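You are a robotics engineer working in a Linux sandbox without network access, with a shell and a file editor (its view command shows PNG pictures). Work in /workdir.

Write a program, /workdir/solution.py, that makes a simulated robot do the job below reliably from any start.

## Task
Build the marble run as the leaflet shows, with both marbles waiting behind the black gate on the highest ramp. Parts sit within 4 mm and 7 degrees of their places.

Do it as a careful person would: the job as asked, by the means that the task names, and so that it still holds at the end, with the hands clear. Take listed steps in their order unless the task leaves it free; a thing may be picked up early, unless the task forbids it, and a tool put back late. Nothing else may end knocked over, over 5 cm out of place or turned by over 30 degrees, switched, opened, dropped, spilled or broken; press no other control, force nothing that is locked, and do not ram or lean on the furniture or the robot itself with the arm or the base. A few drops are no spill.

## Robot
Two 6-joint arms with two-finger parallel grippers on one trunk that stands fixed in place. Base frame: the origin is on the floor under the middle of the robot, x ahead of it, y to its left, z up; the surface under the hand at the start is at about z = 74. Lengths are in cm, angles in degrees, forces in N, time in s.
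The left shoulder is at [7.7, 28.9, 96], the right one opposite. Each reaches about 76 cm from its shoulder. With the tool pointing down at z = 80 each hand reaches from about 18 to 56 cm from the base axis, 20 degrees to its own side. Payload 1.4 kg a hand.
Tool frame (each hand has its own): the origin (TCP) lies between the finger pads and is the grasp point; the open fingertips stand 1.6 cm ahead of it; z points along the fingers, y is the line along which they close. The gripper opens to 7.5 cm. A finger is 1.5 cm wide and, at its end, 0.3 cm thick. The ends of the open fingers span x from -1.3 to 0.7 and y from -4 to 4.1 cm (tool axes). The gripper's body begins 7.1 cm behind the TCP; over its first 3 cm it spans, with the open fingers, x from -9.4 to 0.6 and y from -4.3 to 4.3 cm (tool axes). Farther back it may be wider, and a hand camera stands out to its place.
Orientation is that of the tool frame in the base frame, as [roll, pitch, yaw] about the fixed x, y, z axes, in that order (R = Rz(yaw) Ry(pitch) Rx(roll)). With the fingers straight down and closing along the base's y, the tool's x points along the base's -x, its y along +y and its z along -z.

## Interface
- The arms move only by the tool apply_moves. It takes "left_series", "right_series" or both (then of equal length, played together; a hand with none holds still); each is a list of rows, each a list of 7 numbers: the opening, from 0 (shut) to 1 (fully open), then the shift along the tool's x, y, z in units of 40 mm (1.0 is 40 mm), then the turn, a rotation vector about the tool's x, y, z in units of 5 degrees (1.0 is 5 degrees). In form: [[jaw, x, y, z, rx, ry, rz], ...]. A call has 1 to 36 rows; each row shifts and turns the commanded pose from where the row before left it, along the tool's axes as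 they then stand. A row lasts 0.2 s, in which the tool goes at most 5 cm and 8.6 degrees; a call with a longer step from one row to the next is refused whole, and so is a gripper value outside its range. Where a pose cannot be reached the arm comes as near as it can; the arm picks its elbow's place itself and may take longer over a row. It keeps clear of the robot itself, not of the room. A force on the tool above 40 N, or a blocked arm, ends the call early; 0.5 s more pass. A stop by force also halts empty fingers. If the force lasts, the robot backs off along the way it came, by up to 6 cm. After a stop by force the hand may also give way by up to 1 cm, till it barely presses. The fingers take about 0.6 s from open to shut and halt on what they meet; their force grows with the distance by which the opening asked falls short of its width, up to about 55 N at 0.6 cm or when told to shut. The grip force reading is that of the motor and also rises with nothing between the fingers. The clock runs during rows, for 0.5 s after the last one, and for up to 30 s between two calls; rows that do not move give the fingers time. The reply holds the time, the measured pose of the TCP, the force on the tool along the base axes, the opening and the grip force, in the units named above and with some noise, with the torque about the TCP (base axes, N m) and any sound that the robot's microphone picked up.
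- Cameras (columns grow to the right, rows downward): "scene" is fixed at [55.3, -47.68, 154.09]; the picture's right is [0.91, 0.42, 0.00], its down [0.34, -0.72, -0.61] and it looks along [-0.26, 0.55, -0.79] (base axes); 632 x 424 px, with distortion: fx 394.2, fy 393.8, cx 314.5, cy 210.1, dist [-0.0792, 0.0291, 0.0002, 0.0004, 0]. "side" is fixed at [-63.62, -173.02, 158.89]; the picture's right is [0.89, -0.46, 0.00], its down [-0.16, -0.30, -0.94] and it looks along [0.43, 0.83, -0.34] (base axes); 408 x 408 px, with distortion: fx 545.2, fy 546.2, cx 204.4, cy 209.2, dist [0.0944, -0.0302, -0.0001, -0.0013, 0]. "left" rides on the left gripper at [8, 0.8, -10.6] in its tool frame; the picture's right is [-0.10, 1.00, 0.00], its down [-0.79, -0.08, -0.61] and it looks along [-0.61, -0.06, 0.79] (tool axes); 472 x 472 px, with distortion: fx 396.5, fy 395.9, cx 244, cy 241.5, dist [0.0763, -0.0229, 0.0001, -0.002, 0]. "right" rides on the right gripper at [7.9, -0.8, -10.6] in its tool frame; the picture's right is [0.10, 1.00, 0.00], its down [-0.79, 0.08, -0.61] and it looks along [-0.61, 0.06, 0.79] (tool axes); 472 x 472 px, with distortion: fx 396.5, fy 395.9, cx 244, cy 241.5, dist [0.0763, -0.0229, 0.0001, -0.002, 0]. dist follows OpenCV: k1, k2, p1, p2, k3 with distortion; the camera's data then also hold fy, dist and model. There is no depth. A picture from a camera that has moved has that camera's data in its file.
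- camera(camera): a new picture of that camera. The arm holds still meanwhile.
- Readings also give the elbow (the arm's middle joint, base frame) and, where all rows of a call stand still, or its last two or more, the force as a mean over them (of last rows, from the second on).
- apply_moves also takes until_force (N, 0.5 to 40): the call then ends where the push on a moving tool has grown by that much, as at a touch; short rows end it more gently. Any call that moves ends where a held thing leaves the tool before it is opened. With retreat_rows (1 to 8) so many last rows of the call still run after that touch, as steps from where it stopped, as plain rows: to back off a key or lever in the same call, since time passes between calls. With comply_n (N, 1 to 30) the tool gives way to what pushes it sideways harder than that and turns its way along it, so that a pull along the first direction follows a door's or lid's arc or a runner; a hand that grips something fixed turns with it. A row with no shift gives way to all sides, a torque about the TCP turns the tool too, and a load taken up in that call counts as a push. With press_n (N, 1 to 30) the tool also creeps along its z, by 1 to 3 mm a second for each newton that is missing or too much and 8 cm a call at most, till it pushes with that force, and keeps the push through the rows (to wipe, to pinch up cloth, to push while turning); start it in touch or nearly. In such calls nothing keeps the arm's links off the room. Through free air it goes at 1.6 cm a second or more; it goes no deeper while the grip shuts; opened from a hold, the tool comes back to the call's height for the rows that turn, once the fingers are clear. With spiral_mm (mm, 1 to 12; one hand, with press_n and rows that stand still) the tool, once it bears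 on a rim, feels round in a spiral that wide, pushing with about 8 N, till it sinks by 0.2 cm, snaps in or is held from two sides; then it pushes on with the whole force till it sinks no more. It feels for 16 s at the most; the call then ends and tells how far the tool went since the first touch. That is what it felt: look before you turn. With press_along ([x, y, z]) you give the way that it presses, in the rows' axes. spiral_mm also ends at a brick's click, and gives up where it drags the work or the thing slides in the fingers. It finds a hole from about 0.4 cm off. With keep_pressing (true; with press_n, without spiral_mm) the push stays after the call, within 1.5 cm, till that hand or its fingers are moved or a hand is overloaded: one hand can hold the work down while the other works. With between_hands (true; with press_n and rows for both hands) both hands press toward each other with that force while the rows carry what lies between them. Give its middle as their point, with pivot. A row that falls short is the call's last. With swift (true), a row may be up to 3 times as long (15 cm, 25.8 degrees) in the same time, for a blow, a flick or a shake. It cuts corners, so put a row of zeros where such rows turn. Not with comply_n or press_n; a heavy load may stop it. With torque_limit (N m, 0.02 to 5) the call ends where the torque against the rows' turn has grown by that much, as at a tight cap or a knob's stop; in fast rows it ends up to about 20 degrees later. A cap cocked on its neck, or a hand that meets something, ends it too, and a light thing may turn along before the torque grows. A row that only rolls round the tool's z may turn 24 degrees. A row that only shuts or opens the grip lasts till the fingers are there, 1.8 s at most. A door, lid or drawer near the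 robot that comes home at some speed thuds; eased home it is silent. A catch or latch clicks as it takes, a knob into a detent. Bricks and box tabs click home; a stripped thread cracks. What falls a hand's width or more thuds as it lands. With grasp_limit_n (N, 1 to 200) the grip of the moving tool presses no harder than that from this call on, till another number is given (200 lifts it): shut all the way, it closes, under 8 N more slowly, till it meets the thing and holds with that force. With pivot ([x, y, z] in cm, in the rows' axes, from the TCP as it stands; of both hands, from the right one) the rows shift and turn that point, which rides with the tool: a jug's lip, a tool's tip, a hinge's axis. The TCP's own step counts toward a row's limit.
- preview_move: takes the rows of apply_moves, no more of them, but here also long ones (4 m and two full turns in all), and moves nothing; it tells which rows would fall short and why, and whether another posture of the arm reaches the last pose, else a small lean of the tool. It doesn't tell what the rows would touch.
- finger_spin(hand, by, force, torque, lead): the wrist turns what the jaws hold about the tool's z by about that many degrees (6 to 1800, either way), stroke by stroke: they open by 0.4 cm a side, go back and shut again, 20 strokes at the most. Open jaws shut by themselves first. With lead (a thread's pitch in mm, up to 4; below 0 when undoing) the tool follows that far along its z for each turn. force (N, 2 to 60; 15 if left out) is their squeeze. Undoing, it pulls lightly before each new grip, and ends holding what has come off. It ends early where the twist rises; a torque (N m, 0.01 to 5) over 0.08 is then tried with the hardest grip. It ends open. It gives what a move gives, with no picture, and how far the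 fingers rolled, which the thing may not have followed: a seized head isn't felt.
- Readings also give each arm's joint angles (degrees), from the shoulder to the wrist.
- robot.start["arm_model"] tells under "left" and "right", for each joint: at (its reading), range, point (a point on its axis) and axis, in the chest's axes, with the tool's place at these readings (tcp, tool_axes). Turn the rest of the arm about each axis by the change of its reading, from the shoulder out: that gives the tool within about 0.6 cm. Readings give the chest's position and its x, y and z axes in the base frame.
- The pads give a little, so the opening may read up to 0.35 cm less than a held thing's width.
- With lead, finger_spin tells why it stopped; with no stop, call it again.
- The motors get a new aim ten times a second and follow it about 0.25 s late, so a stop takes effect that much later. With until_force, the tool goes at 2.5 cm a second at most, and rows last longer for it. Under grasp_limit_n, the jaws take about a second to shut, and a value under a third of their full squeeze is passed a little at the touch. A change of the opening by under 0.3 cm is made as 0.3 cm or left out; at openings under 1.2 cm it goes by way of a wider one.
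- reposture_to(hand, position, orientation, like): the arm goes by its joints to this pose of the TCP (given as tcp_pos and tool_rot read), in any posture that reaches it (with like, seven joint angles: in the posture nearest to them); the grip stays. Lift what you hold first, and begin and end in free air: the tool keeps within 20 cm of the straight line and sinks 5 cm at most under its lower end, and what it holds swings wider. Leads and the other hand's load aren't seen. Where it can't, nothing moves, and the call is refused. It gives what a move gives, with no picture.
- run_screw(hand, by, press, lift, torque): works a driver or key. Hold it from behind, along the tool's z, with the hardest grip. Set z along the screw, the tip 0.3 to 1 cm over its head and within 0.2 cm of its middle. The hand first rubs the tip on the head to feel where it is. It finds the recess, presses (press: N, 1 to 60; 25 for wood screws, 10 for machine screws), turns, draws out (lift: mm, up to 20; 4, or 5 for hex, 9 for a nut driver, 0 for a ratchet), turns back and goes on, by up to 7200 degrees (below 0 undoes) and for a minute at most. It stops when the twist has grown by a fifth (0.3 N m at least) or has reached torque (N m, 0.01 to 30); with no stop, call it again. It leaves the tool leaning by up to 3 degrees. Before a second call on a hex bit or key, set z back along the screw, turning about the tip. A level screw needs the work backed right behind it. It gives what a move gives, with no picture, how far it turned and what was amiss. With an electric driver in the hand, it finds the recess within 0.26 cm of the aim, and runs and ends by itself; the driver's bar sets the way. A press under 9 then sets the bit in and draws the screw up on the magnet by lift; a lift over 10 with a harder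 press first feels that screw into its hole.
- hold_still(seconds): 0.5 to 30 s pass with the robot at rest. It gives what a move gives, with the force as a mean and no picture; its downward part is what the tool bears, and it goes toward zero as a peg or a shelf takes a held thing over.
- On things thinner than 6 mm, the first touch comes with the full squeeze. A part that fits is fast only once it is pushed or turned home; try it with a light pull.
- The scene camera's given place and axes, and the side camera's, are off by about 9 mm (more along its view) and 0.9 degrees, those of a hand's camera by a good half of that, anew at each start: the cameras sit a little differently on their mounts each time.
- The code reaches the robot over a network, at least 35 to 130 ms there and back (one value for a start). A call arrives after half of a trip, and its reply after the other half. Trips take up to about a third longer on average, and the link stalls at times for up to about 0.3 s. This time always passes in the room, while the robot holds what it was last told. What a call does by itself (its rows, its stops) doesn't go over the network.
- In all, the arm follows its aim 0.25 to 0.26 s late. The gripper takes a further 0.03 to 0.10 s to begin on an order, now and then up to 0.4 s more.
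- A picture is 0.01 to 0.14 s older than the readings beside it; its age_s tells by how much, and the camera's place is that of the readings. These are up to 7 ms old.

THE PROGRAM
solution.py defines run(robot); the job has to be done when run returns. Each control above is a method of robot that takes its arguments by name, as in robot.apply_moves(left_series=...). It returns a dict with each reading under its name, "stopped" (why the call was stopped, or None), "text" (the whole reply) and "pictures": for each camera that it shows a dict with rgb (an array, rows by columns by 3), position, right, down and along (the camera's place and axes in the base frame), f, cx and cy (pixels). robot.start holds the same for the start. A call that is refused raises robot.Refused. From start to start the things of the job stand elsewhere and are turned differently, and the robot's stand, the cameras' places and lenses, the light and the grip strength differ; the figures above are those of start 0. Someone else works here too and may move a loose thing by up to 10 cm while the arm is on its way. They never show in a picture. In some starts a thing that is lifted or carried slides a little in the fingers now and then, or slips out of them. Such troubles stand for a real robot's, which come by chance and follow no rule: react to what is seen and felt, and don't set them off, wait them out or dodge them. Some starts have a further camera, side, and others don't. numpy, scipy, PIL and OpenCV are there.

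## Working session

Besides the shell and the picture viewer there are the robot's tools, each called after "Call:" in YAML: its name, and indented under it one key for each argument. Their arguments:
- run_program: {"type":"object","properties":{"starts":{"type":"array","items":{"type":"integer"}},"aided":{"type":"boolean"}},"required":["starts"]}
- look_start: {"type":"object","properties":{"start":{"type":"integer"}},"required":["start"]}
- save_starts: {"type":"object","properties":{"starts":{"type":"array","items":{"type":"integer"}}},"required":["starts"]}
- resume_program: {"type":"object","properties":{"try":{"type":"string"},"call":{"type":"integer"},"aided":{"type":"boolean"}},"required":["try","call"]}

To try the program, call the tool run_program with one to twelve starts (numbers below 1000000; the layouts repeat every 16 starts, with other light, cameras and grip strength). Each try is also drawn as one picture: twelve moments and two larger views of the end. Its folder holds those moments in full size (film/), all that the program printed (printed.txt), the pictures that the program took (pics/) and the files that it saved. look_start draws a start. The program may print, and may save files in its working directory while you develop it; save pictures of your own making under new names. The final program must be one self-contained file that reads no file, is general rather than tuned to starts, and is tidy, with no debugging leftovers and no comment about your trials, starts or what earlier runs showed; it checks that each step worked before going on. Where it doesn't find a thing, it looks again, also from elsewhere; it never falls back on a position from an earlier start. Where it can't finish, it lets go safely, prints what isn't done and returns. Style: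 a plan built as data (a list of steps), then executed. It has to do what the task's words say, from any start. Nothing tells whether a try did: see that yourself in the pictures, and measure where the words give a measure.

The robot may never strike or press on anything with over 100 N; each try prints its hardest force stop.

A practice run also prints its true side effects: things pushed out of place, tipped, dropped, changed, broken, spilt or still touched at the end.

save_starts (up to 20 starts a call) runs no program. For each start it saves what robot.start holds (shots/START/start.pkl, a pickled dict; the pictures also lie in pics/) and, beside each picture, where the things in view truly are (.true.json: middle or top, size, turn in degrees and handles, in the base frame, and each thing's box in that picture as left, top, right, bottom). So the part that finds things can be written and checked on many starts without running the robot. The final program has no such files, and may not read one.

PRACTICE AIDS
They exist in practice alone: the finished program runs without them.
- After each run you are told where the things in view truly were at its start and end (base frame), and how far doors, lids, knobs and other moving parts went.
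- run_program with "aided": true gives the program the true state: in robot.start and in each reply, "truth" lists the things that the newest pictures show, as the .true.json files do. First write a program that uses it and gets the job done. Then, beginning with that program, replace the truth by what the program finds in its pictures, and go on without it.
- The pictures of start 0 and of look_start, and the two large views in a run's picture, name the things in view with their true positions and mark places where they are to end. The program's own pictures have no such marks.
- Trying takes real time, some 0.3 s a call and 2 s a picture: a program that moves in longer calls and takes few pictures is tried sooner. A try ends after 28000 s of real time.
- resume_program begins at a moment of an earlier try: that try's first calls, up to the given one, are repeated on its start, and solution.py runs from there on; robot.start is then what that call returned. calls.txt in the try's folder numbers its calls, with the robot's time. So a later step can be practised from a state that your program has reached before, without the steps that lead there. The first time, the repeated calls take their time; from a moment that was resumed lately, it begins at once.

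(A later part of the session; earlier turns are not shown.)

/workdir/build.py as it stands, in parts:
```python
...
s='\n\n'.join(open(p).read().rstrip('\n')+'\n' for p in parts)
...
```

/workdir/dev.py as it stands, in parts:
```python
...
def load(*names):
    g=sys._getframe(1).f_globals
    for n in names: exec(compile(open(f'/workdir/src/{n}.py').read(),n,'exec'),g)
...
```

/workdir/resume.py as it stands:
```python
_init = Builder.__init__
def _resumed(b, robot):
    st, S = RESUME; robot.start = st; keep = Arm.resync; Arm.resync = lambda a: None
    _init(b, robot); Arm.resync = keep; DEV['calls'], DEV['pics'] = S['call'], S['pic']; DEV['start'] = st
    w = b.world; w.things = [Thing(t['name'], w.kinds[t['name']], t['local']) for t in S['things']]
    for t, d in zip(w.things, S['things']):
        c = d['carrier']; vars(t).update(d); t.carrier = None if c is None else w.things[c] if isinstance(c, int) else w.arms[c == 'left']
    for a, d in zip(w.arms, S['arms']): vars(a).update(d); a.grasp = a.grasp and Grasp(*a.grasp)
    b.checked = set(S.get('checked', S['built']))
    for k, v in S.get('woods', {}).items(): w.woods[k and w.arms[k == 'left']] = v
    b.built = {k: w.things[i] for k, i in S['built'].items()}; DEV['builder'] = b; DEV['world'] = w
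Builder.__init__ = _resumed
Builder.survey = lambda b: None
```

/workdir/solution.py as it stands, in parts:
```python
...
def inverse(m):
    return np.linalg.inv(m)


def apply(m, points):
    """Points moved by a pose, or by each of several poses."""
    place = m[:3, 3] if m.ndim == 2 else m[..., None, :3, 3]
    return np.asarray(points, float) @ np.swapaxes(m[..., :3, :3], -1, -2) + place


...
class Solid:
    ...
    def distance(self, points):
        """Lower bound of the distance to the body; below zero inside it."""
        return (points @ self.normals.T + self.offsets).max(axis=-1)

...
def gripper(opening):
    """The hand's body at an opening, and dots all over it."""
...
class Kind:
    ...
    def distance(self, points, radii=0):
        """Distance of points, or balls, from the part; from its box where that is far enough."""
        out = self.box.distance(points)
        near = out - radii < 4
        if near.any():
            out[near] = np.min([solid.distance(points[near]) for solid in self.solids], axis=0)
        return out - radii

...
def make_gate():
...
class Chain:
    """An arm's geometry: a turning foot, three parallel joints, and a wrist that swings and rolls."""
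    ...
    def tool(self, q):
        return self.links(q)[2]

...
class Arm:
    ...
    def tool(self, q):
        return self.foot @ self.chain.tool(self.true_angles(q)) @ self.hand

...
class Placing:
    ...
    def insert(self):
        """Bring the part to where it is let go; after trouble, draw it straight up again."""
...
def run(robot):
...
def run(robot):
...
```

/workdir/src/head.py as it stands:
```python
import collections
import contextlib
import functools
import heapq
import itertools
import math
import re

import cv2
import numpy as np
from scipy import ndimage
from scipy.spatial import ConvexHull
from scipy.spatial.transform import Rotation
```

```bash
cd /workdir && cat src/f_world.py
```

```text
# ---------------------------------------------------------------- what stands where

FIXTURES = {'base': (26, 64, -18, 18), 'post board': (24, 58, -46, -12),    # where to look for them
            'ramp board': (24, 58, 10, 46), 'leaflet': (48, 86, -25, 25)}
BOARDS = ('post board', 'ramp board')
PARTS = {**{colour + ' post': 1 for colour in POSTS}, 'cup': 1, 'marble': 2, 'gate': 1, 'ramp': 4}
TABLE_AREA = (12, 76, -56, 56)
ROOM = block((-20, 84), (-56, 50), (0, 150))        # beyond this there may be walls
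TOUR = [(x, y) for y in (-28, 28, 0, -44, 44) for x in (30, 46, 62)]
STAND = [block((-10, 15.5), (-44, 44), (80.5, 87.5)), block((-7, 1), (-4, 4), (81, 170))]
GUARDED = [(STAND[0], 1.9),         # how far the robot itself keeps its hands off its platform and shoulders
           *((Solid(np.r_[circle(7, 87, 8, (6, y)), circle(7, 98, 8, (6, y))]), 1.3) for y in (-30, 30))]
GOOD_MATCH = collections.defaultdict(lambda: 0.45, {'ramp': 0.56, 'leaflet': 0.25, 'base': 0.4,
                                                    'post board': 0.3, 'ramp board': 0.3})

EXPECTED = 0.75             # the share of a good match that will do for a thing where it should be

Freedom = collections.namedtuple('Freedom', 'things frame spread')


class Thing:
    """A part or fixture; local is its pose on its carrier (an arm or the base) or in the room."""

    def __init__(self, name, kind, place):
        self.name, self.kind, self.local, self.carrier = name, kind, place, None
        self.doubt = 1.2            # how far off its pose may be, in cm

    @property
    def pose(self):
        return self.carrier.pose @ self.local if self.carrier else self.local

    @pose.setter
    def pose(self, place):
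        self.local = inverse(self.carrier.pose) @ place if self.carrier else place

    @property
    def centre(self):
        return apply(self.pose, self.kind.middle)

    def pass_to(self, carrier):
        place, self.carrier = self.pose, carrier
        self.pose = place

    def relabel(self, same):
        """Describe the part by another of the poses in which it looks the same."""
        self.local = self.local @ same
        if isinstance(self.carrier, Arm):
            self.carrier.grasp = self.carrier.grasp._replace(tool=inverse(same) @ self.carrier.grasp.tool)

    def sliding(self, reach, height=0.25, tilt=0.6):
        """The freedom to lie some cm elsewhere on the same surface."""
        yaw = min(np.degrees(reach / self.kind.radius) * 0.7, 12)
        height = min(height, 0.07 * self.kind.radius) if self.name == 'marble' else height
        return Freedom([self], pose(self.centre), (reach, reach, height, tilt, tilt, yaw))

    @property
    def edge_on(self):
        """Whether it is a gate held by its faces, of which the hand's camera sees only how high it is."""
        return self.name == 'gate' and self.carrier.grasp.width < 1

    def slipping(self, reach):
        """The freedom to slide and turn between the pads."""
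        if self.edge_on:
            return Freedom([self], self.pose, (0.04, 0.02, reach, 0.2, 0.4, 0.5))
        return Freedom([self], self.carrier.pose @ pose(PAD), (reach, 0.04, reach, 0.4, 12 * reach, 0.5))


class World:
    """The robot's picture of the table, and the ways to bring it up to date."""

    def __init__(self, robot):
        self.robot, self.kinds = robot, make_kinds()
        self.arms = [Arm(robot, name) for name in ('right', 'left')]
        self.things, self.mirages, self.last_seen = [], [], {}
        self.daring = 0.0           # how far the hands may plan into what the robot guards
        self.woods = collections.defaultdict(lambda: [(1.26, 1.0, 0.64)])     # as each camera shows it

    def named(self, name):
        return [thing for thing in self.things if thing.name == name]

    def carried(self, carrier):
        return [thing for thing in self.things if thing.carrier is carrier]

    def other(self, arm):
        return self.arms[arm is self.arms[0]]

    def missing(self, name):
        return PARTS.get(name, 1) - len(self.named(name))

    # -- room to move

    def distances(self, points, radii, skip):
        """For each set of balls, the least distance to the table and the things on it."""
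        out = (points[..., 2] - TABLE - radii).min(axis=1)
        low, high = points.min(axis=1), points.max(axis=1)
        for thing in self.things:
            if thing not in skip:
                place = thing.pose
                corners = apply(place, thing.kind.box.corners)
                apart = np.maximum(low - corners.max(axis=0), corners.min(axis=0) - high).max(axis=1)
                near = apart < np.minimum(out, 6) + radii.max()
                if near.any():
                    gaps = thing.kind.distance(apply(inverse(place), points[near]), radii)
                    out[near] = np.minimum(out[near], gaps.min(axis=1) - max(thing.doubt - 0.5, 0))
        return np.minimum(out, 6)

    def clearance(self, arm, qs, opening, skip=(), load=(), partner=None):
        """The least distance from the arm, in each posture, to anything else.

        load are dots on what it carries; partner is the other arm's posture, if that counts.
        """
        balls, (dots, radii) = arm.balls(qs), hand_dots(opening)
        as_read = apply(arm.chain.tool(qs), dots)
        gaps = [solid.distance(as_read).min(axis=1) - guard + self.daring for solid, guard in GUARDED]
        dots = apply(arm.tool(qs), np.r_[dots, np.reshape(load, (-1, 3))])
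        radii = np.r_[radii, np.zeros(len(load))]
        skip = [*skip, *self.carried(arm)]
        gaps += [self.distances(dots, radii, skip), self.distances(balls, BALL_RADII, skip)]
        points = np.concatenate([dots[:, ::3], balls], axis=1)
        radii = np.r_[radii[::3], BALL_RADII]
        gaps += [(solid.distance(points) - radii).min(axis=1) for solid in STAND]
        gaps += [(-ROOM.distance(points) - radii).min(axis=1)]
        if partner is not None:
            other = self.other(arm)
            local = apply(inverse(other.tool(partner)), points)
            gaps += [(solid.distance(local) - radii).min(axis=1)
                     for solid in hand_shape(other.width, False).solids]
            gaps += [(np.linalg.norm(points - ball, axis=2) - radii - radius).min(axis=1)
                     for ball, radius in zip(other.balls(partner), BALL_RADII)]
        return np.min(gaps, axis=0)

    def screened(self, eyes, point, skip, arms=()):
        """For each camera place, how much of a point's surroundings things and arms hide from it."""
        spots = point + circle(1.5, 0, 4)
        bodies = [body for arm in arms for body in arm.bodies()]
        bodies += [(thing.kind.hider, thing.pose) for thing in self.things
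                   if thing not in skip and np.linalg.norm(thing.centre - point) < thing.kind.radius + 15]
        hidden = np.zeros((len(spots), len(eyes)), bool)
        for shape, place in bodies:
            back = inverse(place)
            hidden |= [shape.hides(spot, apply(back, eyes)) for spot in apply(back, spots)]
        return hidden.mean(axis=0)

    # -- pictures

    def look(self, arm=None):
        """A new picture from an arm's hand, or else from the scene camera."""
        name = arm.name if arm else 'scene'
        picture = Picture(self.robot.camera(camera=name)['pictures'][name], np.median(self.woods[arm], axis=0))
        picture.arm = arm
        if arm:
            picture.eye = arm.pose @ arm.mount
            picture.hiders = [(hand_shape(arm.width, True), arm.pose), *self.other(arm).bodies()]
            picture.blank(*picture.hiders[0])
        else:
            picture.hiders = [body for arm in self.arms for body in arm.bodies()]
            self.realign(picture, [thing for thing in self.things if thing.doubt < 0.5 and thing.name != 'ramp'])
        return picture

    def learn_colours(self, picture, base):
        """Note the colour in which a camera shows the base, which has the given pose."""
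        spots = apply(base, list(itertools.product(range(-9, 10), range(-9, 10), [0])))
        rgb = picture.sample(picture.project(spots)[None], picture.raw)[0][picture.shows(spots)]
        colours = rgb[(rgb.sum(axis=1) > 150) & (rgb.max(axis=1) < 250)]
        colours = colours / colours[:, 1:2]
        colours = colours[np.abs(colours - WOOD).max(axis=1) < 0.22]
        if len(colours) > 50:
            self.woods[picture.arm] += [np.median(colours, axis=0)] * 2
            picture.balance(np.median(self.woods[picture.arm], axis=0))

    def realign(self, picture, known, spread=(0.9, 0.9, 1.3, 0.9, 0.9, 0.9)):
        """Correct a camera's pose by things whose poses are well known."""
        if not known:
            return None
        fit = self.refit(picture, Freedom(known, picture.eye, spread), tries=4000)
        picture.eye = known[0].pose @ inverse(fit.poses[known[0]]) @ picture.eye
        return fit

    def hiders(self, picture, thing):
        """What may stand between the camera and a thing, with its pose to the camera."""
        eye, to_camera = picture.eye[:3, 3], inverse(picture.eye)
        ray = thing.centre - eye
        found = list(picture.hiders)
        for other in self.things:
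            share = np.clip((other.centre - eye) @ ray / (ray @ ray), 0, 1)
            aside = np.linalg.norm(eye + share * ray - other.centre)
            if other is not thing and aside < other.kind.radius + thing.kind.radius:
                found.append((other.kind.hider, other.pose))
        return [(shape, to_camera @ place) for shape, place in found]

    def refit(self, picture, *freedoms, tries=600):
        """Fit things to a picture within some freedoms; the result's poses are not yet taken over."""
        starts = {thing: thing.pose for freedom in freedoms for thing in freedom.things}
        to_camera = inverse(picture.eye)

        def poses(x):
            now = dict(starts)
            for (things, frame, _), six in zip(freedoms, x.reshape(-1, 6)):
                move = frame @ nudge(six) @ inverse(frame)
                now.update({thing: move @ now[thing] for thing in things})
            return now

        fit = Fit([(picture, thing.kind.shape, self.hiders(picture, thing)) for thing in starts],
                  lambda x: [to_camera @ place for place in poses(x).values()],
                  np.concatenate([freedom.spread for freedom in freedoms]), tries)
        fit.poses = poses(fit.x)
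        return fit

    @staticmethod
    def enough(picture, name):
        """The match above which a thing counts as seen; the scene camera's edges are softer."""
        return GOOD_MATCH[name] * (1.0 if picture.arm else 0.6)

    def leaning(self, picture, thing, level):
        """The fit of a part that may lean on something, if it is clearly better than the level one."""
        if not picture.arm or thing.name not in PARTS or thing.name == 'marble' or level.match > 0.68:
            return level
        before = thing.pose
        for reach in (1.0, 0.7, 0.3):
            spread = reach * np.array([0.5, 0.5, 1.2, 8, 8, 5])
            fit = self.refit(picture, Freedom([thing], pose(thing.centre, picture.eye[:3, :3]), spread))
            thing.pose = fit.poses[thing]
        sunk = self.ground(thing.centre)[1] - apply(thing.pose, thing.kind.corners)[:, 2].min()
        thing.pose = before
        clear = fit.match > max(level.match, GOOD_MATCH[thing.name]) + 0.13 and fit.count > 0.8 * level.count
        return fit if clear and sunk < 1.5 else level

    def confirm(self, picture, thing, reach):
        """Bring a loose thing's pose up to date. None if the picture shows too little of it."""
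        before = thing.pose
        thing.pose = thing.kind.levelled(before)
        fit = self.refit(picture, thing.sliding(reach, *(() if picture.arm else (0.02, 0.02))))
        thing.pose = before
        fit = self.leaning(picture, thing, fit) if fit.share > 0.4 else fit
        good = fit.match > self.enough(picture, thing.name)
        if fit.share < (0.25 if good else 0.5) or fit.count < 12:
            good = None
        thing.pose = fit.poses[thing] if good else before
        if good and picture.arm:
            thing.doubt = 0.3
        return good

    def register(self, picture, board):
        """Bring a board up to date, and shift what stands on it along."""
        group = [thing for thing in self.things if thing is board or self.under(thing) is board]
        fit = self.refit(picture, Freedom(group, pose(board.centre), (0.5, 0.5, 0.4, 0.8, 0.8, 1)))
        if fit.match > 0.45 and fit.count > 100:
            for thing in group:
                thing.pose = fit.poses[thing]
        return fit

    def at_home(self, picture, thing):
        """Whether a part is seen in the holder that it is near; its pose is then taken from there."""
        board, homes = HOMES.get(thing.name, ('', []))
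        before = thing.pose
        for board, home, same in itertools.product(self.named(board), homes, thing.kind.same):
            thing.pose = board.pose @ home @ same
            distance, angle = gap(thing.pose, before)
            if distance < 1.2 and angle < 15:
                fit = self.refit(picture, Freedom([thing], pose(thing.centre), (0.1, 0.1, 0.06, 1.5, 1.5, 1.5)))
                if fit.match > EXPECTED * GOOD_MATCH[thing.name] + 0.1 * (thing.name == 'ramp'):
                    thing.pose, thing.doubt = fit.poses[thing], 0.3
                    return True
        thing.pose = before
        return False

    def review(self, picture, things):
        """Check the loose ones of these things against a picture; forget parts that are gone."""
        for thing in things:
            if not thing.carrier and thing.name != 'base' and picture.shows(thing.centre):
                found = self.confirm(picture, thing, max(thing.doubt, 0.4))
                if found is False and thing.name in PARTS and not self.confirm(picture, thing, 1.5):
                    self.forget(thing)

    def forget(self, thing):
        self.things.remove(thing)
        if thing.doubt > 0.4:
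            self.mirages.append(thing)
        if thing.doubt < 0.6:
            self.last_seen[thing.name] = np.r_[thing.centre[:2], BOARD]

    # -- finding things

    def ground(self, point):
        """The fixture under a point, if any, and the height of the surface there."""
        for thing in self.things:
            if thing.name in FIXTURES and thing.name != 'leaflet':
                local = apply(inverse(thing.pose), point) * (1, 1, 0) - 0.1 * EZ
                if thing.kind.solids[0].distance(local) < 0:
                    return thing, DECK if thing.name == 'base' else BOARD
        return None, TABLE

    def under(self, thing):
        """The fixture on which a loose part lies."""
        return self.ground(thing.centre)[0] if thing.name in PARTS and not thing.carrier else None

    def settle(self):
        """Lay the boards level again, with what is on them, and let nothing sink into its ground."""
        for board in [thing for thing in self.things if thing.name in BOARDS]:
            move = flat(*board.pose[:2, 3], BOARD, yaw_of(board.pose)) @ inverse(board.pose)
            for thing in [board, *(thing for thing in self.things if self.under(thing) is board)]:
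                thing.pose = move @ thing.pose
        for thing in self.things:
            if thing.name in PARTS and not thing.carrier:
                lowest = apply(thing.pose, thing.kind.corners)[:, 2].min()
                thing.pose = raised(thing.pose, max(self.ground(thing.centre)[1] - lowest, 0))

    def guesses(self, picture, name, rest):
        """The likeliest poses in a picture for a thing that lies in a certain way."""
        kind, eye = self.kinds[name], picture.eye[:3, 3]
        distance = (eye[2] - BOARD) / max(-picture.eye[2, 2], 0.5)
        shrink = max(1, round(picture.focal[0] / distance * kind.step / 1.1) / 2)
        if shrink not in picture.sweeps:
            picture.sweeps[shrink] = Sweep(picture, shrink)
        yaws, level = kind.yaws(rest), TABLE if name in FIXTURES else BOARD
        if name in FIXTURES and name != 'base':
            yaws = yaws[np.abs(wrap(yaws + 90)) < 40]
        found = picture.sweeps[shrink].best(kind.shape, raised(rest, level), yaws,
                                            FIXTURES.get(name, TABLE_AREA), kind.step, 14)
        for _, place in found:
            ray = apply(place, kind.middle) - eye
            for height in (DECK, BOARD, TABLE)[2 * (name in FIXTURES):]:
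                moved = pose(ray * (height - level) / ray[2]) @ place
                if self.ground(apply(moved, kind.middle))[1] >= height:
                    break
            yield moved

    def find_base(self, picture, rough):
        """The base's fit to a hand camera's picture whose own pose is only roughly known."""
        base, = self.named('base')
        place, spread = base.pose, rough * np.array([0.7, 0.7, 0.5, 1.2, 1.2, 1.2])
        best = self.refit(picture, Freedom([base], pose(place[:3, 3]), spread), tries=3000)
        if best.match < 0.6:
            for base.pose in itertools.islice(self.guesses(picture, 'base', base.kind.rests[0]), 6):
                fit = self.refit(picture, Freedom([base], pose(base.pose[:3, 3]), spread), tries=1500)
                best = max(best, fit, key=lambda fit: fit.score)
            base.pose = place
        return best if best.match > GOOD_MATCH['base'] and best.count > 120 else None

    def crowded(self, thing):
        """Whether a newly seen thing would take up the room of a known one."""
        for other in self.things:
            if (thing.name in PARTS) == (other.name in PARTS) or other.name == 'leaflet':
                for a, b in ((thing, other), (other, thing)):
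                    dots = apply(inverse(a.pose) @ b.pose, np.r_[b.kind.dots, [b.kind.middle]])
                    body = a.kind.hull if a.name == b.name else a.kind
                    if body.distance(dots).min() < -0.7 * max(a.doubt, b.doubt):
                        return True
        return False

    def mirage(self, thing):
        """Whether such a thing seemed to be there before, and a closer look did not bear it out."""
        return any(thing.name == other.name and np.linalg.norm(thing.centre - other.centre) < 1.5
                   for other in self.mirages)

    def candidates(self, picture, name, places):
        """Things of a kind at these poses, each with its fit, the best first."""
        found = []
        for place in places:
            thing = Thing(name, self.kinds[name], place)
            if picture.shows(thing.centre) and not self.crowded(thing):
                freedom = thing.sliding(max(0.6, thing.kind.step), *(() if picture.arm else (0.02, 0.02)))
                fit = self.refit(picture, freedom, tries=300)
                thing.pose, thing.doubt = fit.poses[thing], 0.5 if picture.arm else 1.2
                found.append((thing, fit))
        return sorted(found, key=self.unlikely)

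    @staticmethod
    def unlikely(candidate):
        """How badly a thing fits a picture; a leaning one has to fit better than a level one."""
        thing, fit = candidate
        return (0.12 + 0.07 * thing.kind.leans(fit.poses[thing]) - fit.match) * fit.share

    def adopt(self, picture, name, places, expected=False, fallen=False):
        """Take the best-fitting of these poses for missing things of a kind."""
        found = self.candidates(picture, name, places)
        if fallen:
            found[:4] = sorted(((thing, self.leaning(picture, thing, fit)) for thing, fit in found[:4]),
                               key=self.unlikely)
        least = self.enough(picture, name) * (EXPECTED if expected and name != 'ramp' else 1)
        for thing, fit in found:
            thing.pose = fit.poses[thing]
            if (self.missing(name) and fit.match > least and fit.share > 0.45 and fit.count > 20
                    and (expected or fit.breadth > 1 and not self.mirage(thing)) and not self.crowded(thing)):
                self.things.append(thing)

    def hints(self, picture, name, fallen):
        """The few places in a picture that look most like a missing part."""
        rests, places = self.kinds[name].rests, []
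        guesses = [place for rest in (rests[1:] if fallen else rests[:1])
                   for place in self.guesses(picture, name, rest)]
        for thing, fit in self.candidates(picture, name, guesses):
            new = not self.mirage(thing) and all(np.linalg.norm(thing.centre - other) > 8 for other in places)
            if new and (fit.match - 0.12) * fit.share > 0.1:
                places.append(thing.centre)
        return places[:2]

    def discover(self, picture, names, fallen=False):
        """Search a picture for missing things: at home on their boards, upright, or any way up."""
        for name in names:
            board, homes = HOMES.get(name, ('', []))
            for board in self.named(board) if self.missing(name) else ():
                self.adopt(picture, name, [board.pose @ home for home in homes], True)
            rests = self.kinds[name].rests
            if self.missing(name):
                places = [place for rest in (rests if fallen else rests[:1])
                          for place in self.guesses(picture, name, rest)]
                self.adopt(picture, name, places, False, fallen)
```

```bash
cd /workdir && cat extra.py | head -150; cat build.py; cat lg st; cat edit.py
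```

```text
def F(arm): return np.array(DEV['reply'][arm.name + '_wrist_force'])
def tr(name, near):
    T = [t for t in DEV['truth'] if name.split()[-1] in t['name'].split() and name.split()[0] in t['name'] and 'board' not in t['name'] and (name != 'marble' or 'glass' in t['name'])]
    return min(T, key=lambda t: np.linalg.norm(near - t['centre']), default=None)
def rel(thing):
    b = tr('base', thing.centre); t = tr(thing.name, thing.centre)
    if not b or not t: return ''
    B = flat(*b['centre'][:2], DECK, b['yaw']); mine = apply(inverse(DEV['world'].named('base')[0].pose), thing.centre); true = apply(inverse(B), t['centre'])
    DEV['base'] = b
    return f"TRUE {true} yaw {wrap(t['yaw'] - b['yaw']):.0f} tilt {t['tilt']} err {mine - true} base {b['centre'][:2]}{b['yaw']:.0f}"
def lastfit(p, k=-1): f = DEV['shots'][p]['fits'][k]; return '%.2f/%d' % (f['match'], f['count'])
spy(Builder, 'work', None, lambda b, s: note('WORK', s.label))
spy(Planner, 'route', lambda p, r, t, *a: note('route', t.name, t.centre, r and [f"{v} {h.arm.name} {h.cost:.1f} {h.grasp.tool[:3, 3].round(1)} {h.grasp.tool[:3, 2].round(1)}" for v, h, o in r]))
def _keep(tag): return lambda b, f, *a: DEV.__setitem__(tag, f)
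spy(Builder, 'sight_build', _keep('fb')); 
spy(Builder, 'sight_held', _keep('fh'))
def _sh(b, f, p, t, *a):
    if not DEV.get('placing'): note('  held by', p.arm.name, '%.2f/%d' % (f.match, f.count), f.x)
spy(Builder, 'sight_held', _sh); spy(Builder, 'sight_offered', _sh)
def _ps(s, r, *a):
    DEV['placing'] = False; h, b = DEV['fh'], DEV['fb']
    note('  . see h %.2f' % s.height, 'miss', s.arm.miss(s.goal(s.step.depth), s.foot, True)[0][[0, 1, 3, 4, 5]], 'held %.2f/%d' % (h.match, h.count), h.x[[0, 2, 4]], *(['build %.2f/%d' % (b.match, b.count), b.x[:3]] if b else ['NO BUILD']))
spy(Placing, 'sight', _ps, lambda s, *a: DEV.__setitem__('placing', True))
spy(Placing, 'sight_aside', lambda s, r, p: note('  . aside', lastfit(p.n, 0), lastfit(p.n), DEV['shots'][p.n]['fits'][-1]['x'], 'bias', s.thing.pose[:3, :3] @ (apply(s.bias, s.step.foot) - s.step.foot)))
spy(Planner, 'side_views', lambda s, r, a, t, f, ray: note('  side views', len(r), 'ray', ray, *[((a.tool(q) @ a.mount)[:3, 3] - f).round(0) for q in r[:2]]))
spy(Placing, 'line_up', lambda s, r, *a: note('  lined up h %.2f' % s.height, s.arm.miss(s.goal(s.step.depth), s.foot, True)[0][[0, 1, 3, 4, 5]], 'bias', s.offset - s.thing.pose[:3, :3] @ (apply(s.bias, s.step.foot) - s.step.foot), rel(s.thing)))
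spy(Placing, 'press', lambda s, r, h: note('  pressed to %.2f: h %.2f' % (h, s.height), 'F', F(s.arm), 'slid', DEV['fh'].x[[0, 2, 4]], rel(s.thing)))
spy(Builder, 'sight_loose', lambda b, f, p, t: note('  loose', t.name, t.centre, lastfit(p.n), DEV['shots'][p.n]['fits'][-1]['x']))
spy(World, 'register', lambda w, f, p, t: note('  . board', '%.2f/%d' % (f.match, f.count), f.x))
spy(Arm, 'grip', lambda a, r, o, *f: note('  grip', a.name, o, a.width))
spy(Arm, 'follow', lambda a, r, p, *x, **k: np.abs(a.q - p[-1]).max() > 0.6 and note('  . follow', a.name, a.q - p[-1]))
def _p0(a, s): DEV['q0'] = a.q; DEV['k0'] = np.where(s > 0, *a.stiction[::-1])
spy(Arm, 'pulse', lambda a, r, s: note('  . pulse', s, '->', a.q - DEV['q0'], 'K', DEV['k0'][s != 0]), _p0)
def _s0(a, aims, **k): DEV['s0'] = (a.name, a.q, a.aim, np.array(aims))
spy(Arm, 'send', lambda a, r, aims, **k: DEV.setdefault('sends', []).append((*DEV['s0'], a.q, F(a), DEV['calls'])), _s0)
_ti = Trouble.__init__
def _trouble(s, *a): _ti(s, *a); note('TROUBLE', *a)
Trouble.__init__ = _trouble

def _vd(b, r, p, s):
    F_ = DEV['shots'][p.n]['fits']; t = b.built[s.label]
    note('  CHECK', s.label, r[0], *['%.2f/%d/%.1f' % (f['match'], f['count'], f['share']) for f in F_[-3:]], '' if r[1] is None else six_of(inverse(t.pose) @ r[1]), rel(t))
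spy(Builder, 'verdict', _vd)
spy(World, 'learn_colours', lambda w, r, p, b: note('  . wood', np.median(w.woods[p.arm], axis=0)))
"""build.py [final] | [resume RUN K(work index)|pN(picture)] [exp FILE]"""
import sys,glob,pickle,base64,zlib
import numpy as np
parts=['src/head.py']+sorted(glob.glob('src/[a-z]_*.py')); A=sys.argv
s='\n\n'.join(open(p).read().rstrip('\n')+'\n' for p in parts)
if 'final' not in A:
    extra=open('extra.py').read()
    if 'resume' in A:
        run,k=A[A.index('resume')+1:][:2]; run=sorted(glob.glob(f'runs/{run}*'))[0]; D=pickle.load(open(run+'/dev.pkl','rb'))
        S=D['shots'][int(k[1:])]['state'] if k[0]=='p' else next(x for x in D['states'][::-1] if x['call']==int(k))
        st=dict(D['start']); st['pictures']={n:dict(p,rgb=np.zeros((8,8,3),np.uint8)) for n,p in st['pictures'].items()}; st.pop('truth',None)
        extra+='\nimport base64, zlib\nRESUME = pickle.loads(zlib.decompress(base64.b64decode(%r)))\n'%base64.b64encode(zlib.compress(pickle.dumps((st,S))))+open('resume.py').read()
        print('resume',run[5:],'call',S['call'])
    if 'exp' in A: extra+='\n'+open(A[A.index('exp')+1]).read()
    s+=open('devtail.py').read().replace('exec(EXTRA)',extra)
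open('solution.py','w').write(s); compile(s,'solution.py','exec'); print(len(s.splitlines()),'lines')
#!/bin/bash
# lg RUN[_startN] [from-pattern] [-v]
f=$(ls -d /workdir/runs/$1* | head -1)/log.txt
sed -n "/${2:-WORK}/,\$p" $f | grep -v "^  \|Traceback" | { if [ "$3" = -v ]; then cat; else grep -v "\]   \. "; fi; } | sed 's/np.float64//g; s/  */ /g; s/\[ /[/g; s/ \]/]/g; s/\([ [-]\)0\./\1./g; s/ base \[[0-9., -]*\][-0-9]*$//' | cut -c1-200
#!/usr/bin/env python3
"""st RUN: final accuracy per start from the run's last truth, and trouble counts"""
import sys,glob,re,collections
for d in sorted(glob.glob(f'/workdir/runs/{sys.argv[1]}*'),key=lambda d:int(d.split('start')[-1])):
    try: L=open(d+'/log.txt').read().split('\n')
    except OSError: print(d,'no log'); continue
    step=None; press=collections.Counter(); passes=0
    for l in L:
        if ' WORK ' in l: step=l.split('WORK ')[1]
        if 'lined up' in l: press[step]+=1
    print(d.split('/')[-1],'tries:',*[f"{k.replace('ramp on the ','r-').replace(' post','')}:{v}" for k,v in press.items() if v>1],'| troubles',sum('TROUBLE' in l for l in L),'stops',sum('STOP' in l for l in L),'forget',sum('forget' in l for l in L),L[-2][:40])
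def edit(p,*pairs):
    p='/workdir/'+(p if p.endswith('tail.py') or '/' in p or p=='extra.py' else 'src/'+p.removesuffix('.py')+'.py'); s=open(p).read()
    for a,b in pairs:
        assert a in s,(p,a); s=s.replace(a,b)
    open(p,'w').write(s)
def between(p,a,b,new):
    p='/workdir/src/'+p.replace('src/','').removesuffix('.py')+'.py'; s=open(p).read(); i=s.index(a); j=s.index(b,i) if b else len(s); open(p,'w').write(s[:i]+new+s[j:])
```

```bash
cd /workdir && cat > tmp/g8.py <<'E'
import sys; sys.path.insert(0,'/workdir')
import subprocess; subprocess.run(['python3','build.py'],cwd='/workdir')
import solution as S, numpy as np
k=S.make_gate()
for g in k.grasps:
    if abs(g.width-2.4)<.01 and g.tool[1,1]>0:
        body,_=S.gripper(2.4)
        lean=np.degrees(np.arctan2(g.tool[0,2],-g.tool[2,2]))
        # finger cover in the gate's mid plane
        zs=np.arange(1,4.2,.02); out=[]
        for x in (-.2,0,.2):
            P=np.c_[np.full(len(zs),x),np.full(len(zs),1.25),zs]
            L=S.apply(S.inverse(g.tool),P)
            ins=np.min([s.distance(L) for s in body.solids[4:]],axis=0)<0
            out.append((round(zs[ins].min(),2),round(zs[ins].max(),2)) if ins.any() else None)
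        print(round(lean),out, round(g.cost,2))
E
python3 tmp/g8.py
```

```text
2767 lines
0 [(np.float64(2.86), np.float64(4.18)), (np.float64(2.86), np.float64(4.18)), (np.float64(2.86), np.float64(4.18))] 0.0
10 [(np.float64(2.82), np.float64(4.18)), (np.float64(2.86), np.float64(4.18)), (np.float64(2.88), np.float64(4.18))] 0.07
-10 [(np.float64(2.88), np.float64(4.18)), (np.float64(2.86), np.float64(4.18)), (np.float64(2.82), np.float64(4.18))] 0.07
20 [(np.float64(2.76), np.float64(4.18)), (np.float64(2.82), np.float64(4.18)), (np.float64(2.9), np.float64(4.18))] 0.13
-20 [(np.float64(2.9), np.float64(4.18)), (np.float64(2.82), np.float64(4.18)), (np.float64(2.76), np.float64(4.18))] 0.13
30 [(np.float64(2.66), np.float64(4.18)), (np.float64(2.78), np.float64(4.18)), (np.float64(2.9), np.float64(4.18))] 0.2
-30 [(np.float64(2.9), np.float64(4.18)), (np.float64(2.78), np.float64(4.18)), (np.float64(2.76), np.float64(4.18))] 0.2
40 [(np.float64(2.54), np.float64(4.18)), (np.float64(2.7), np.float64(4.18)), (np.float64(2.88), np.float64(4.18))] 0.27
-40 [(np.float64(2.88), np.float64(4.18)), (np.float64(2.72), np.float64(4.18)), (np.float64(2.76), np.float64(4.18))] 0.27
50 [(np.float64(2.58), np.float64(4.18)), (np.float64(2.58), np.float64(4.18)), (np.float64(2.82), np.float64(4.18))] 0.33
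-50 [(np.float64(2.82), np.float64(4.12)), (np.float64(2.72), np.float64(4.18)), (np.float64(2.72), np.float64(4.18))] 0.33
60 [(np.float64(2.64), np.float64(4.18)), (np.float64(2.52), np.float64(4.18)), (np.float64(2.7), np.float64(4.18))] 0.4
-60 [(np.float64(2.76), np.float64(4.06)), (np.float64(2.72), np.float64(4.18)), (np.float64(2.68), np.float64(4.18))] 0.4
70 [(np.float64(2.66), np.float64(4.18)), (np.float64(2.58), np.float64(4.18)), (np.float64(2.52), np.float64(4.18))] 0.47
-70 [(np.float64(2.76), np.float64(4.04)), (np.float64(2.68), np.float64(4.12)), (np.float64(2.6), np.float64(4.18))] 0.47
```

```bash
cd /workdir && cat replay.py | head -60; cat > tmp/g9.py <<'E'
import sys,glob,pickle; sys.path.insert(0,'/workdir')
import solution as S, numpy as np, replay as Rp
out=[]
for d in sorted(glob.glob('runs/03[0-5]*')):
    try: D=pickle.load(open(d+'/dev.pkl','rb'))
    except Exception as e: continue
    st=D['start']; ch={n:S.Chain(st['arm_model'][n],st['chest position']) for n in ('left','right')}
    r=[]
    for name,q0,aim,aims,q1,F,c in D.get('sends',[]):
        if len(aims)==3 and np.abs(aims-aim).max()<1e-9:
            r.append(np.linalg.norm(ch[name].tool(q1)[:3,3]-ch[name].tool(q0)[:3,3]))
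    print(d[5:],len(r),np.round(sorted(r)[::-1][:8],2))
E
python3 tmp/g9.py
```

```text
from dev import *
load('a_geom','b_vision','c_parts','d_chain','e_arm','f_world','g_plan','h_job')
class Fake:
    class Refused(Exception): pass
    def __init__(s,start): s.start=start
    def reposture_to(s,**k): raise s.Refused
def dump(run): return pickle.load(open(sorted(glob.glob(f'/workdir/runs/{run}*'))[0]+'/dev.pkl','rb'))
def restore(b,S):
    w=b.world; w.things=[Thing(t['name'],w.kinds[t['name']],t['local']) for t in S['things']]
    for t,d in zip(w.things,S['things']):
        c=d['carrier']; vars(t).update(d); t.carrier=None if c is None else w.things[c] if isinstance(c,int) else w.arms[c=='left']
    for a,d in zip(w.arms,S['arms']): vars(a).update(d); a.grasp=a.grasp and Grasp(*a.grasp)
    for k,v in S.get('woods',{}).items(): w.woods[k and w.arms[k=='left']]=v
    b.checked=set(S.get('checked',S['built']))
    b.built={k:w.things[i] for k,i in S['built'].items()}
def state(run,k=-1,pic=None):
    """builder at k-th work() (or at picture pic, with that picture)"""
    D=dump(run) if isinstance(run,str) else run; b=Builder(Fake(D['start']))
    if pic is None: restore(b,D['states'][k]); return b
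    S=D['shots'][pic]; restore(b,S['state']); d=dict(S['data']); d['rgb']=cv2.imdecode(d['rgb'],1)
    b.world.robot.camera=lambda camera: {'pictures':{camera:d}}
    return b,b.world.look(S['arm'] and b.world.arms[S['arm']=='left'])
def nearest(w,arm,q,opening,load=(),skip=()):
    """what is closest, for one posture"""
    balls,(dots,radii)=arm.balls(q[None]),hand_dots(opening); dots=apply(arm.tool(q[None]),np.r_[dots,np.reshape(load,(-1,3))]); radii=np.r_[radii,np.zeros(len(load))]; out=[]
    for t in w.things:
        if t.carrier is not arm and t not in skip:
            o=[x for x in w.things if x is not t]; out+=[(round(w.distances(dots,radii,o)[0],1),t.name+' hand'),(round(w.distances(balls,BALL_RADII,o)[0],1),t.name+' arm')]
    out.append((round(float((dots[0,:,2]-radii).min()-TABLE),1),'table'))
    out.append((round(min((s.distance(np.r_[dots[0],balls[0]])-np.r_[radii,BALL_RADII]-.5).min() for s in STAND),1),'stand'))
    return [(float(a),b) for a,b in sorted(out)[:3]], round(float(w.clearance(arm,q[None],opening,skip,load,w.other(arm).q)[0]),1)
def why(b,arm,thing,site,top=4):
    w=b.world; place,rise,watch=site; rows=[]
    for away in (withdrawn,raised):
      for i,g in enumerate(thing.kind.grasps):
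        tools=place@np.array([s@g.tool for s in thing.kind.same])
        qs,room=arm.joints_for(np.stack([tools,away(tools,3),away(tools,LOOK_BACK),raised(tools,rise/2),raised(tools,rise)],axis=1))
        for k in range(len(tools)):
            if room[k].min()>-3:
                gaps=w.clearance(arm,qs[k],g.opening,[thing])
                rows.append((min(gaps.min()-0.2,(room[k].min()-2.5)/3),away.__name__,i,g.width,tools[k][:3,2].round(2),room[k].round(1),gaps.round(1),qs[k][gaps.argmin()],g.opening))
    rows.sort(key=lambda r:-r[0])
    for r in rows[:top]: print('    ',arm.name,*r[1:-2],nearest(w,arm,r[-2],r[-1],skip=[thing])[0][:2])
def site_of(b,step):
    seat=b.seat(step); return Site(seat, step.depth + 3, apply(seat, step.foot) + (step.depth + 0.3) * EZ)
def at_call(D,call): return state(D,k=max(i for i,s in enumerate(D['states']) if s['call']==call))
030_start3 12 [0.56 0.15 0.07 0.06 0.05 0.05 0.05 0.04]
031_start1 9 [0.18 0.15 0.14 0.1  0.05 0.05 0.04 0.04]
031_start11 18 [0.12 0.08 0.06 0.05 0.05 0.04 0.04 0.04]
031_start13 33 [0.22 0.15 0.1  0.09 0.07 0.05 0.05 0.04]
031_start14 4 [0.05 0.03 0.02 0.02]
031_start15 33 [0.16 0.09 0.09 0.08 0.07 0.06 0.05 0.05]
031_start6 31 [0.4  0.3  0.24 0.09 0.07 0.07 0.06 0.05]
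032_start1 0 []
032_start12 0 []
032_start14 0 []
032_start15 0 []
033_start15 37 [0.26 0.21 0.18 0.14 0.1  0.09 0.08 0.07]
034_start15 24 [0.22 0.18 0.16 0.11 0.09 0.07 0.05 0.04]
035_start1 24 [0.17 0.11 0.08 0.05 0.04 0.04 0.04 0.04]
035_start12 28 [0.29 0.2  0.13 0.13 0.1  0.1  0.08 0.08]
035_start14 26 [0.83 0.28 0.17 0.13 0.12 0.07 0.06 0.06]
```

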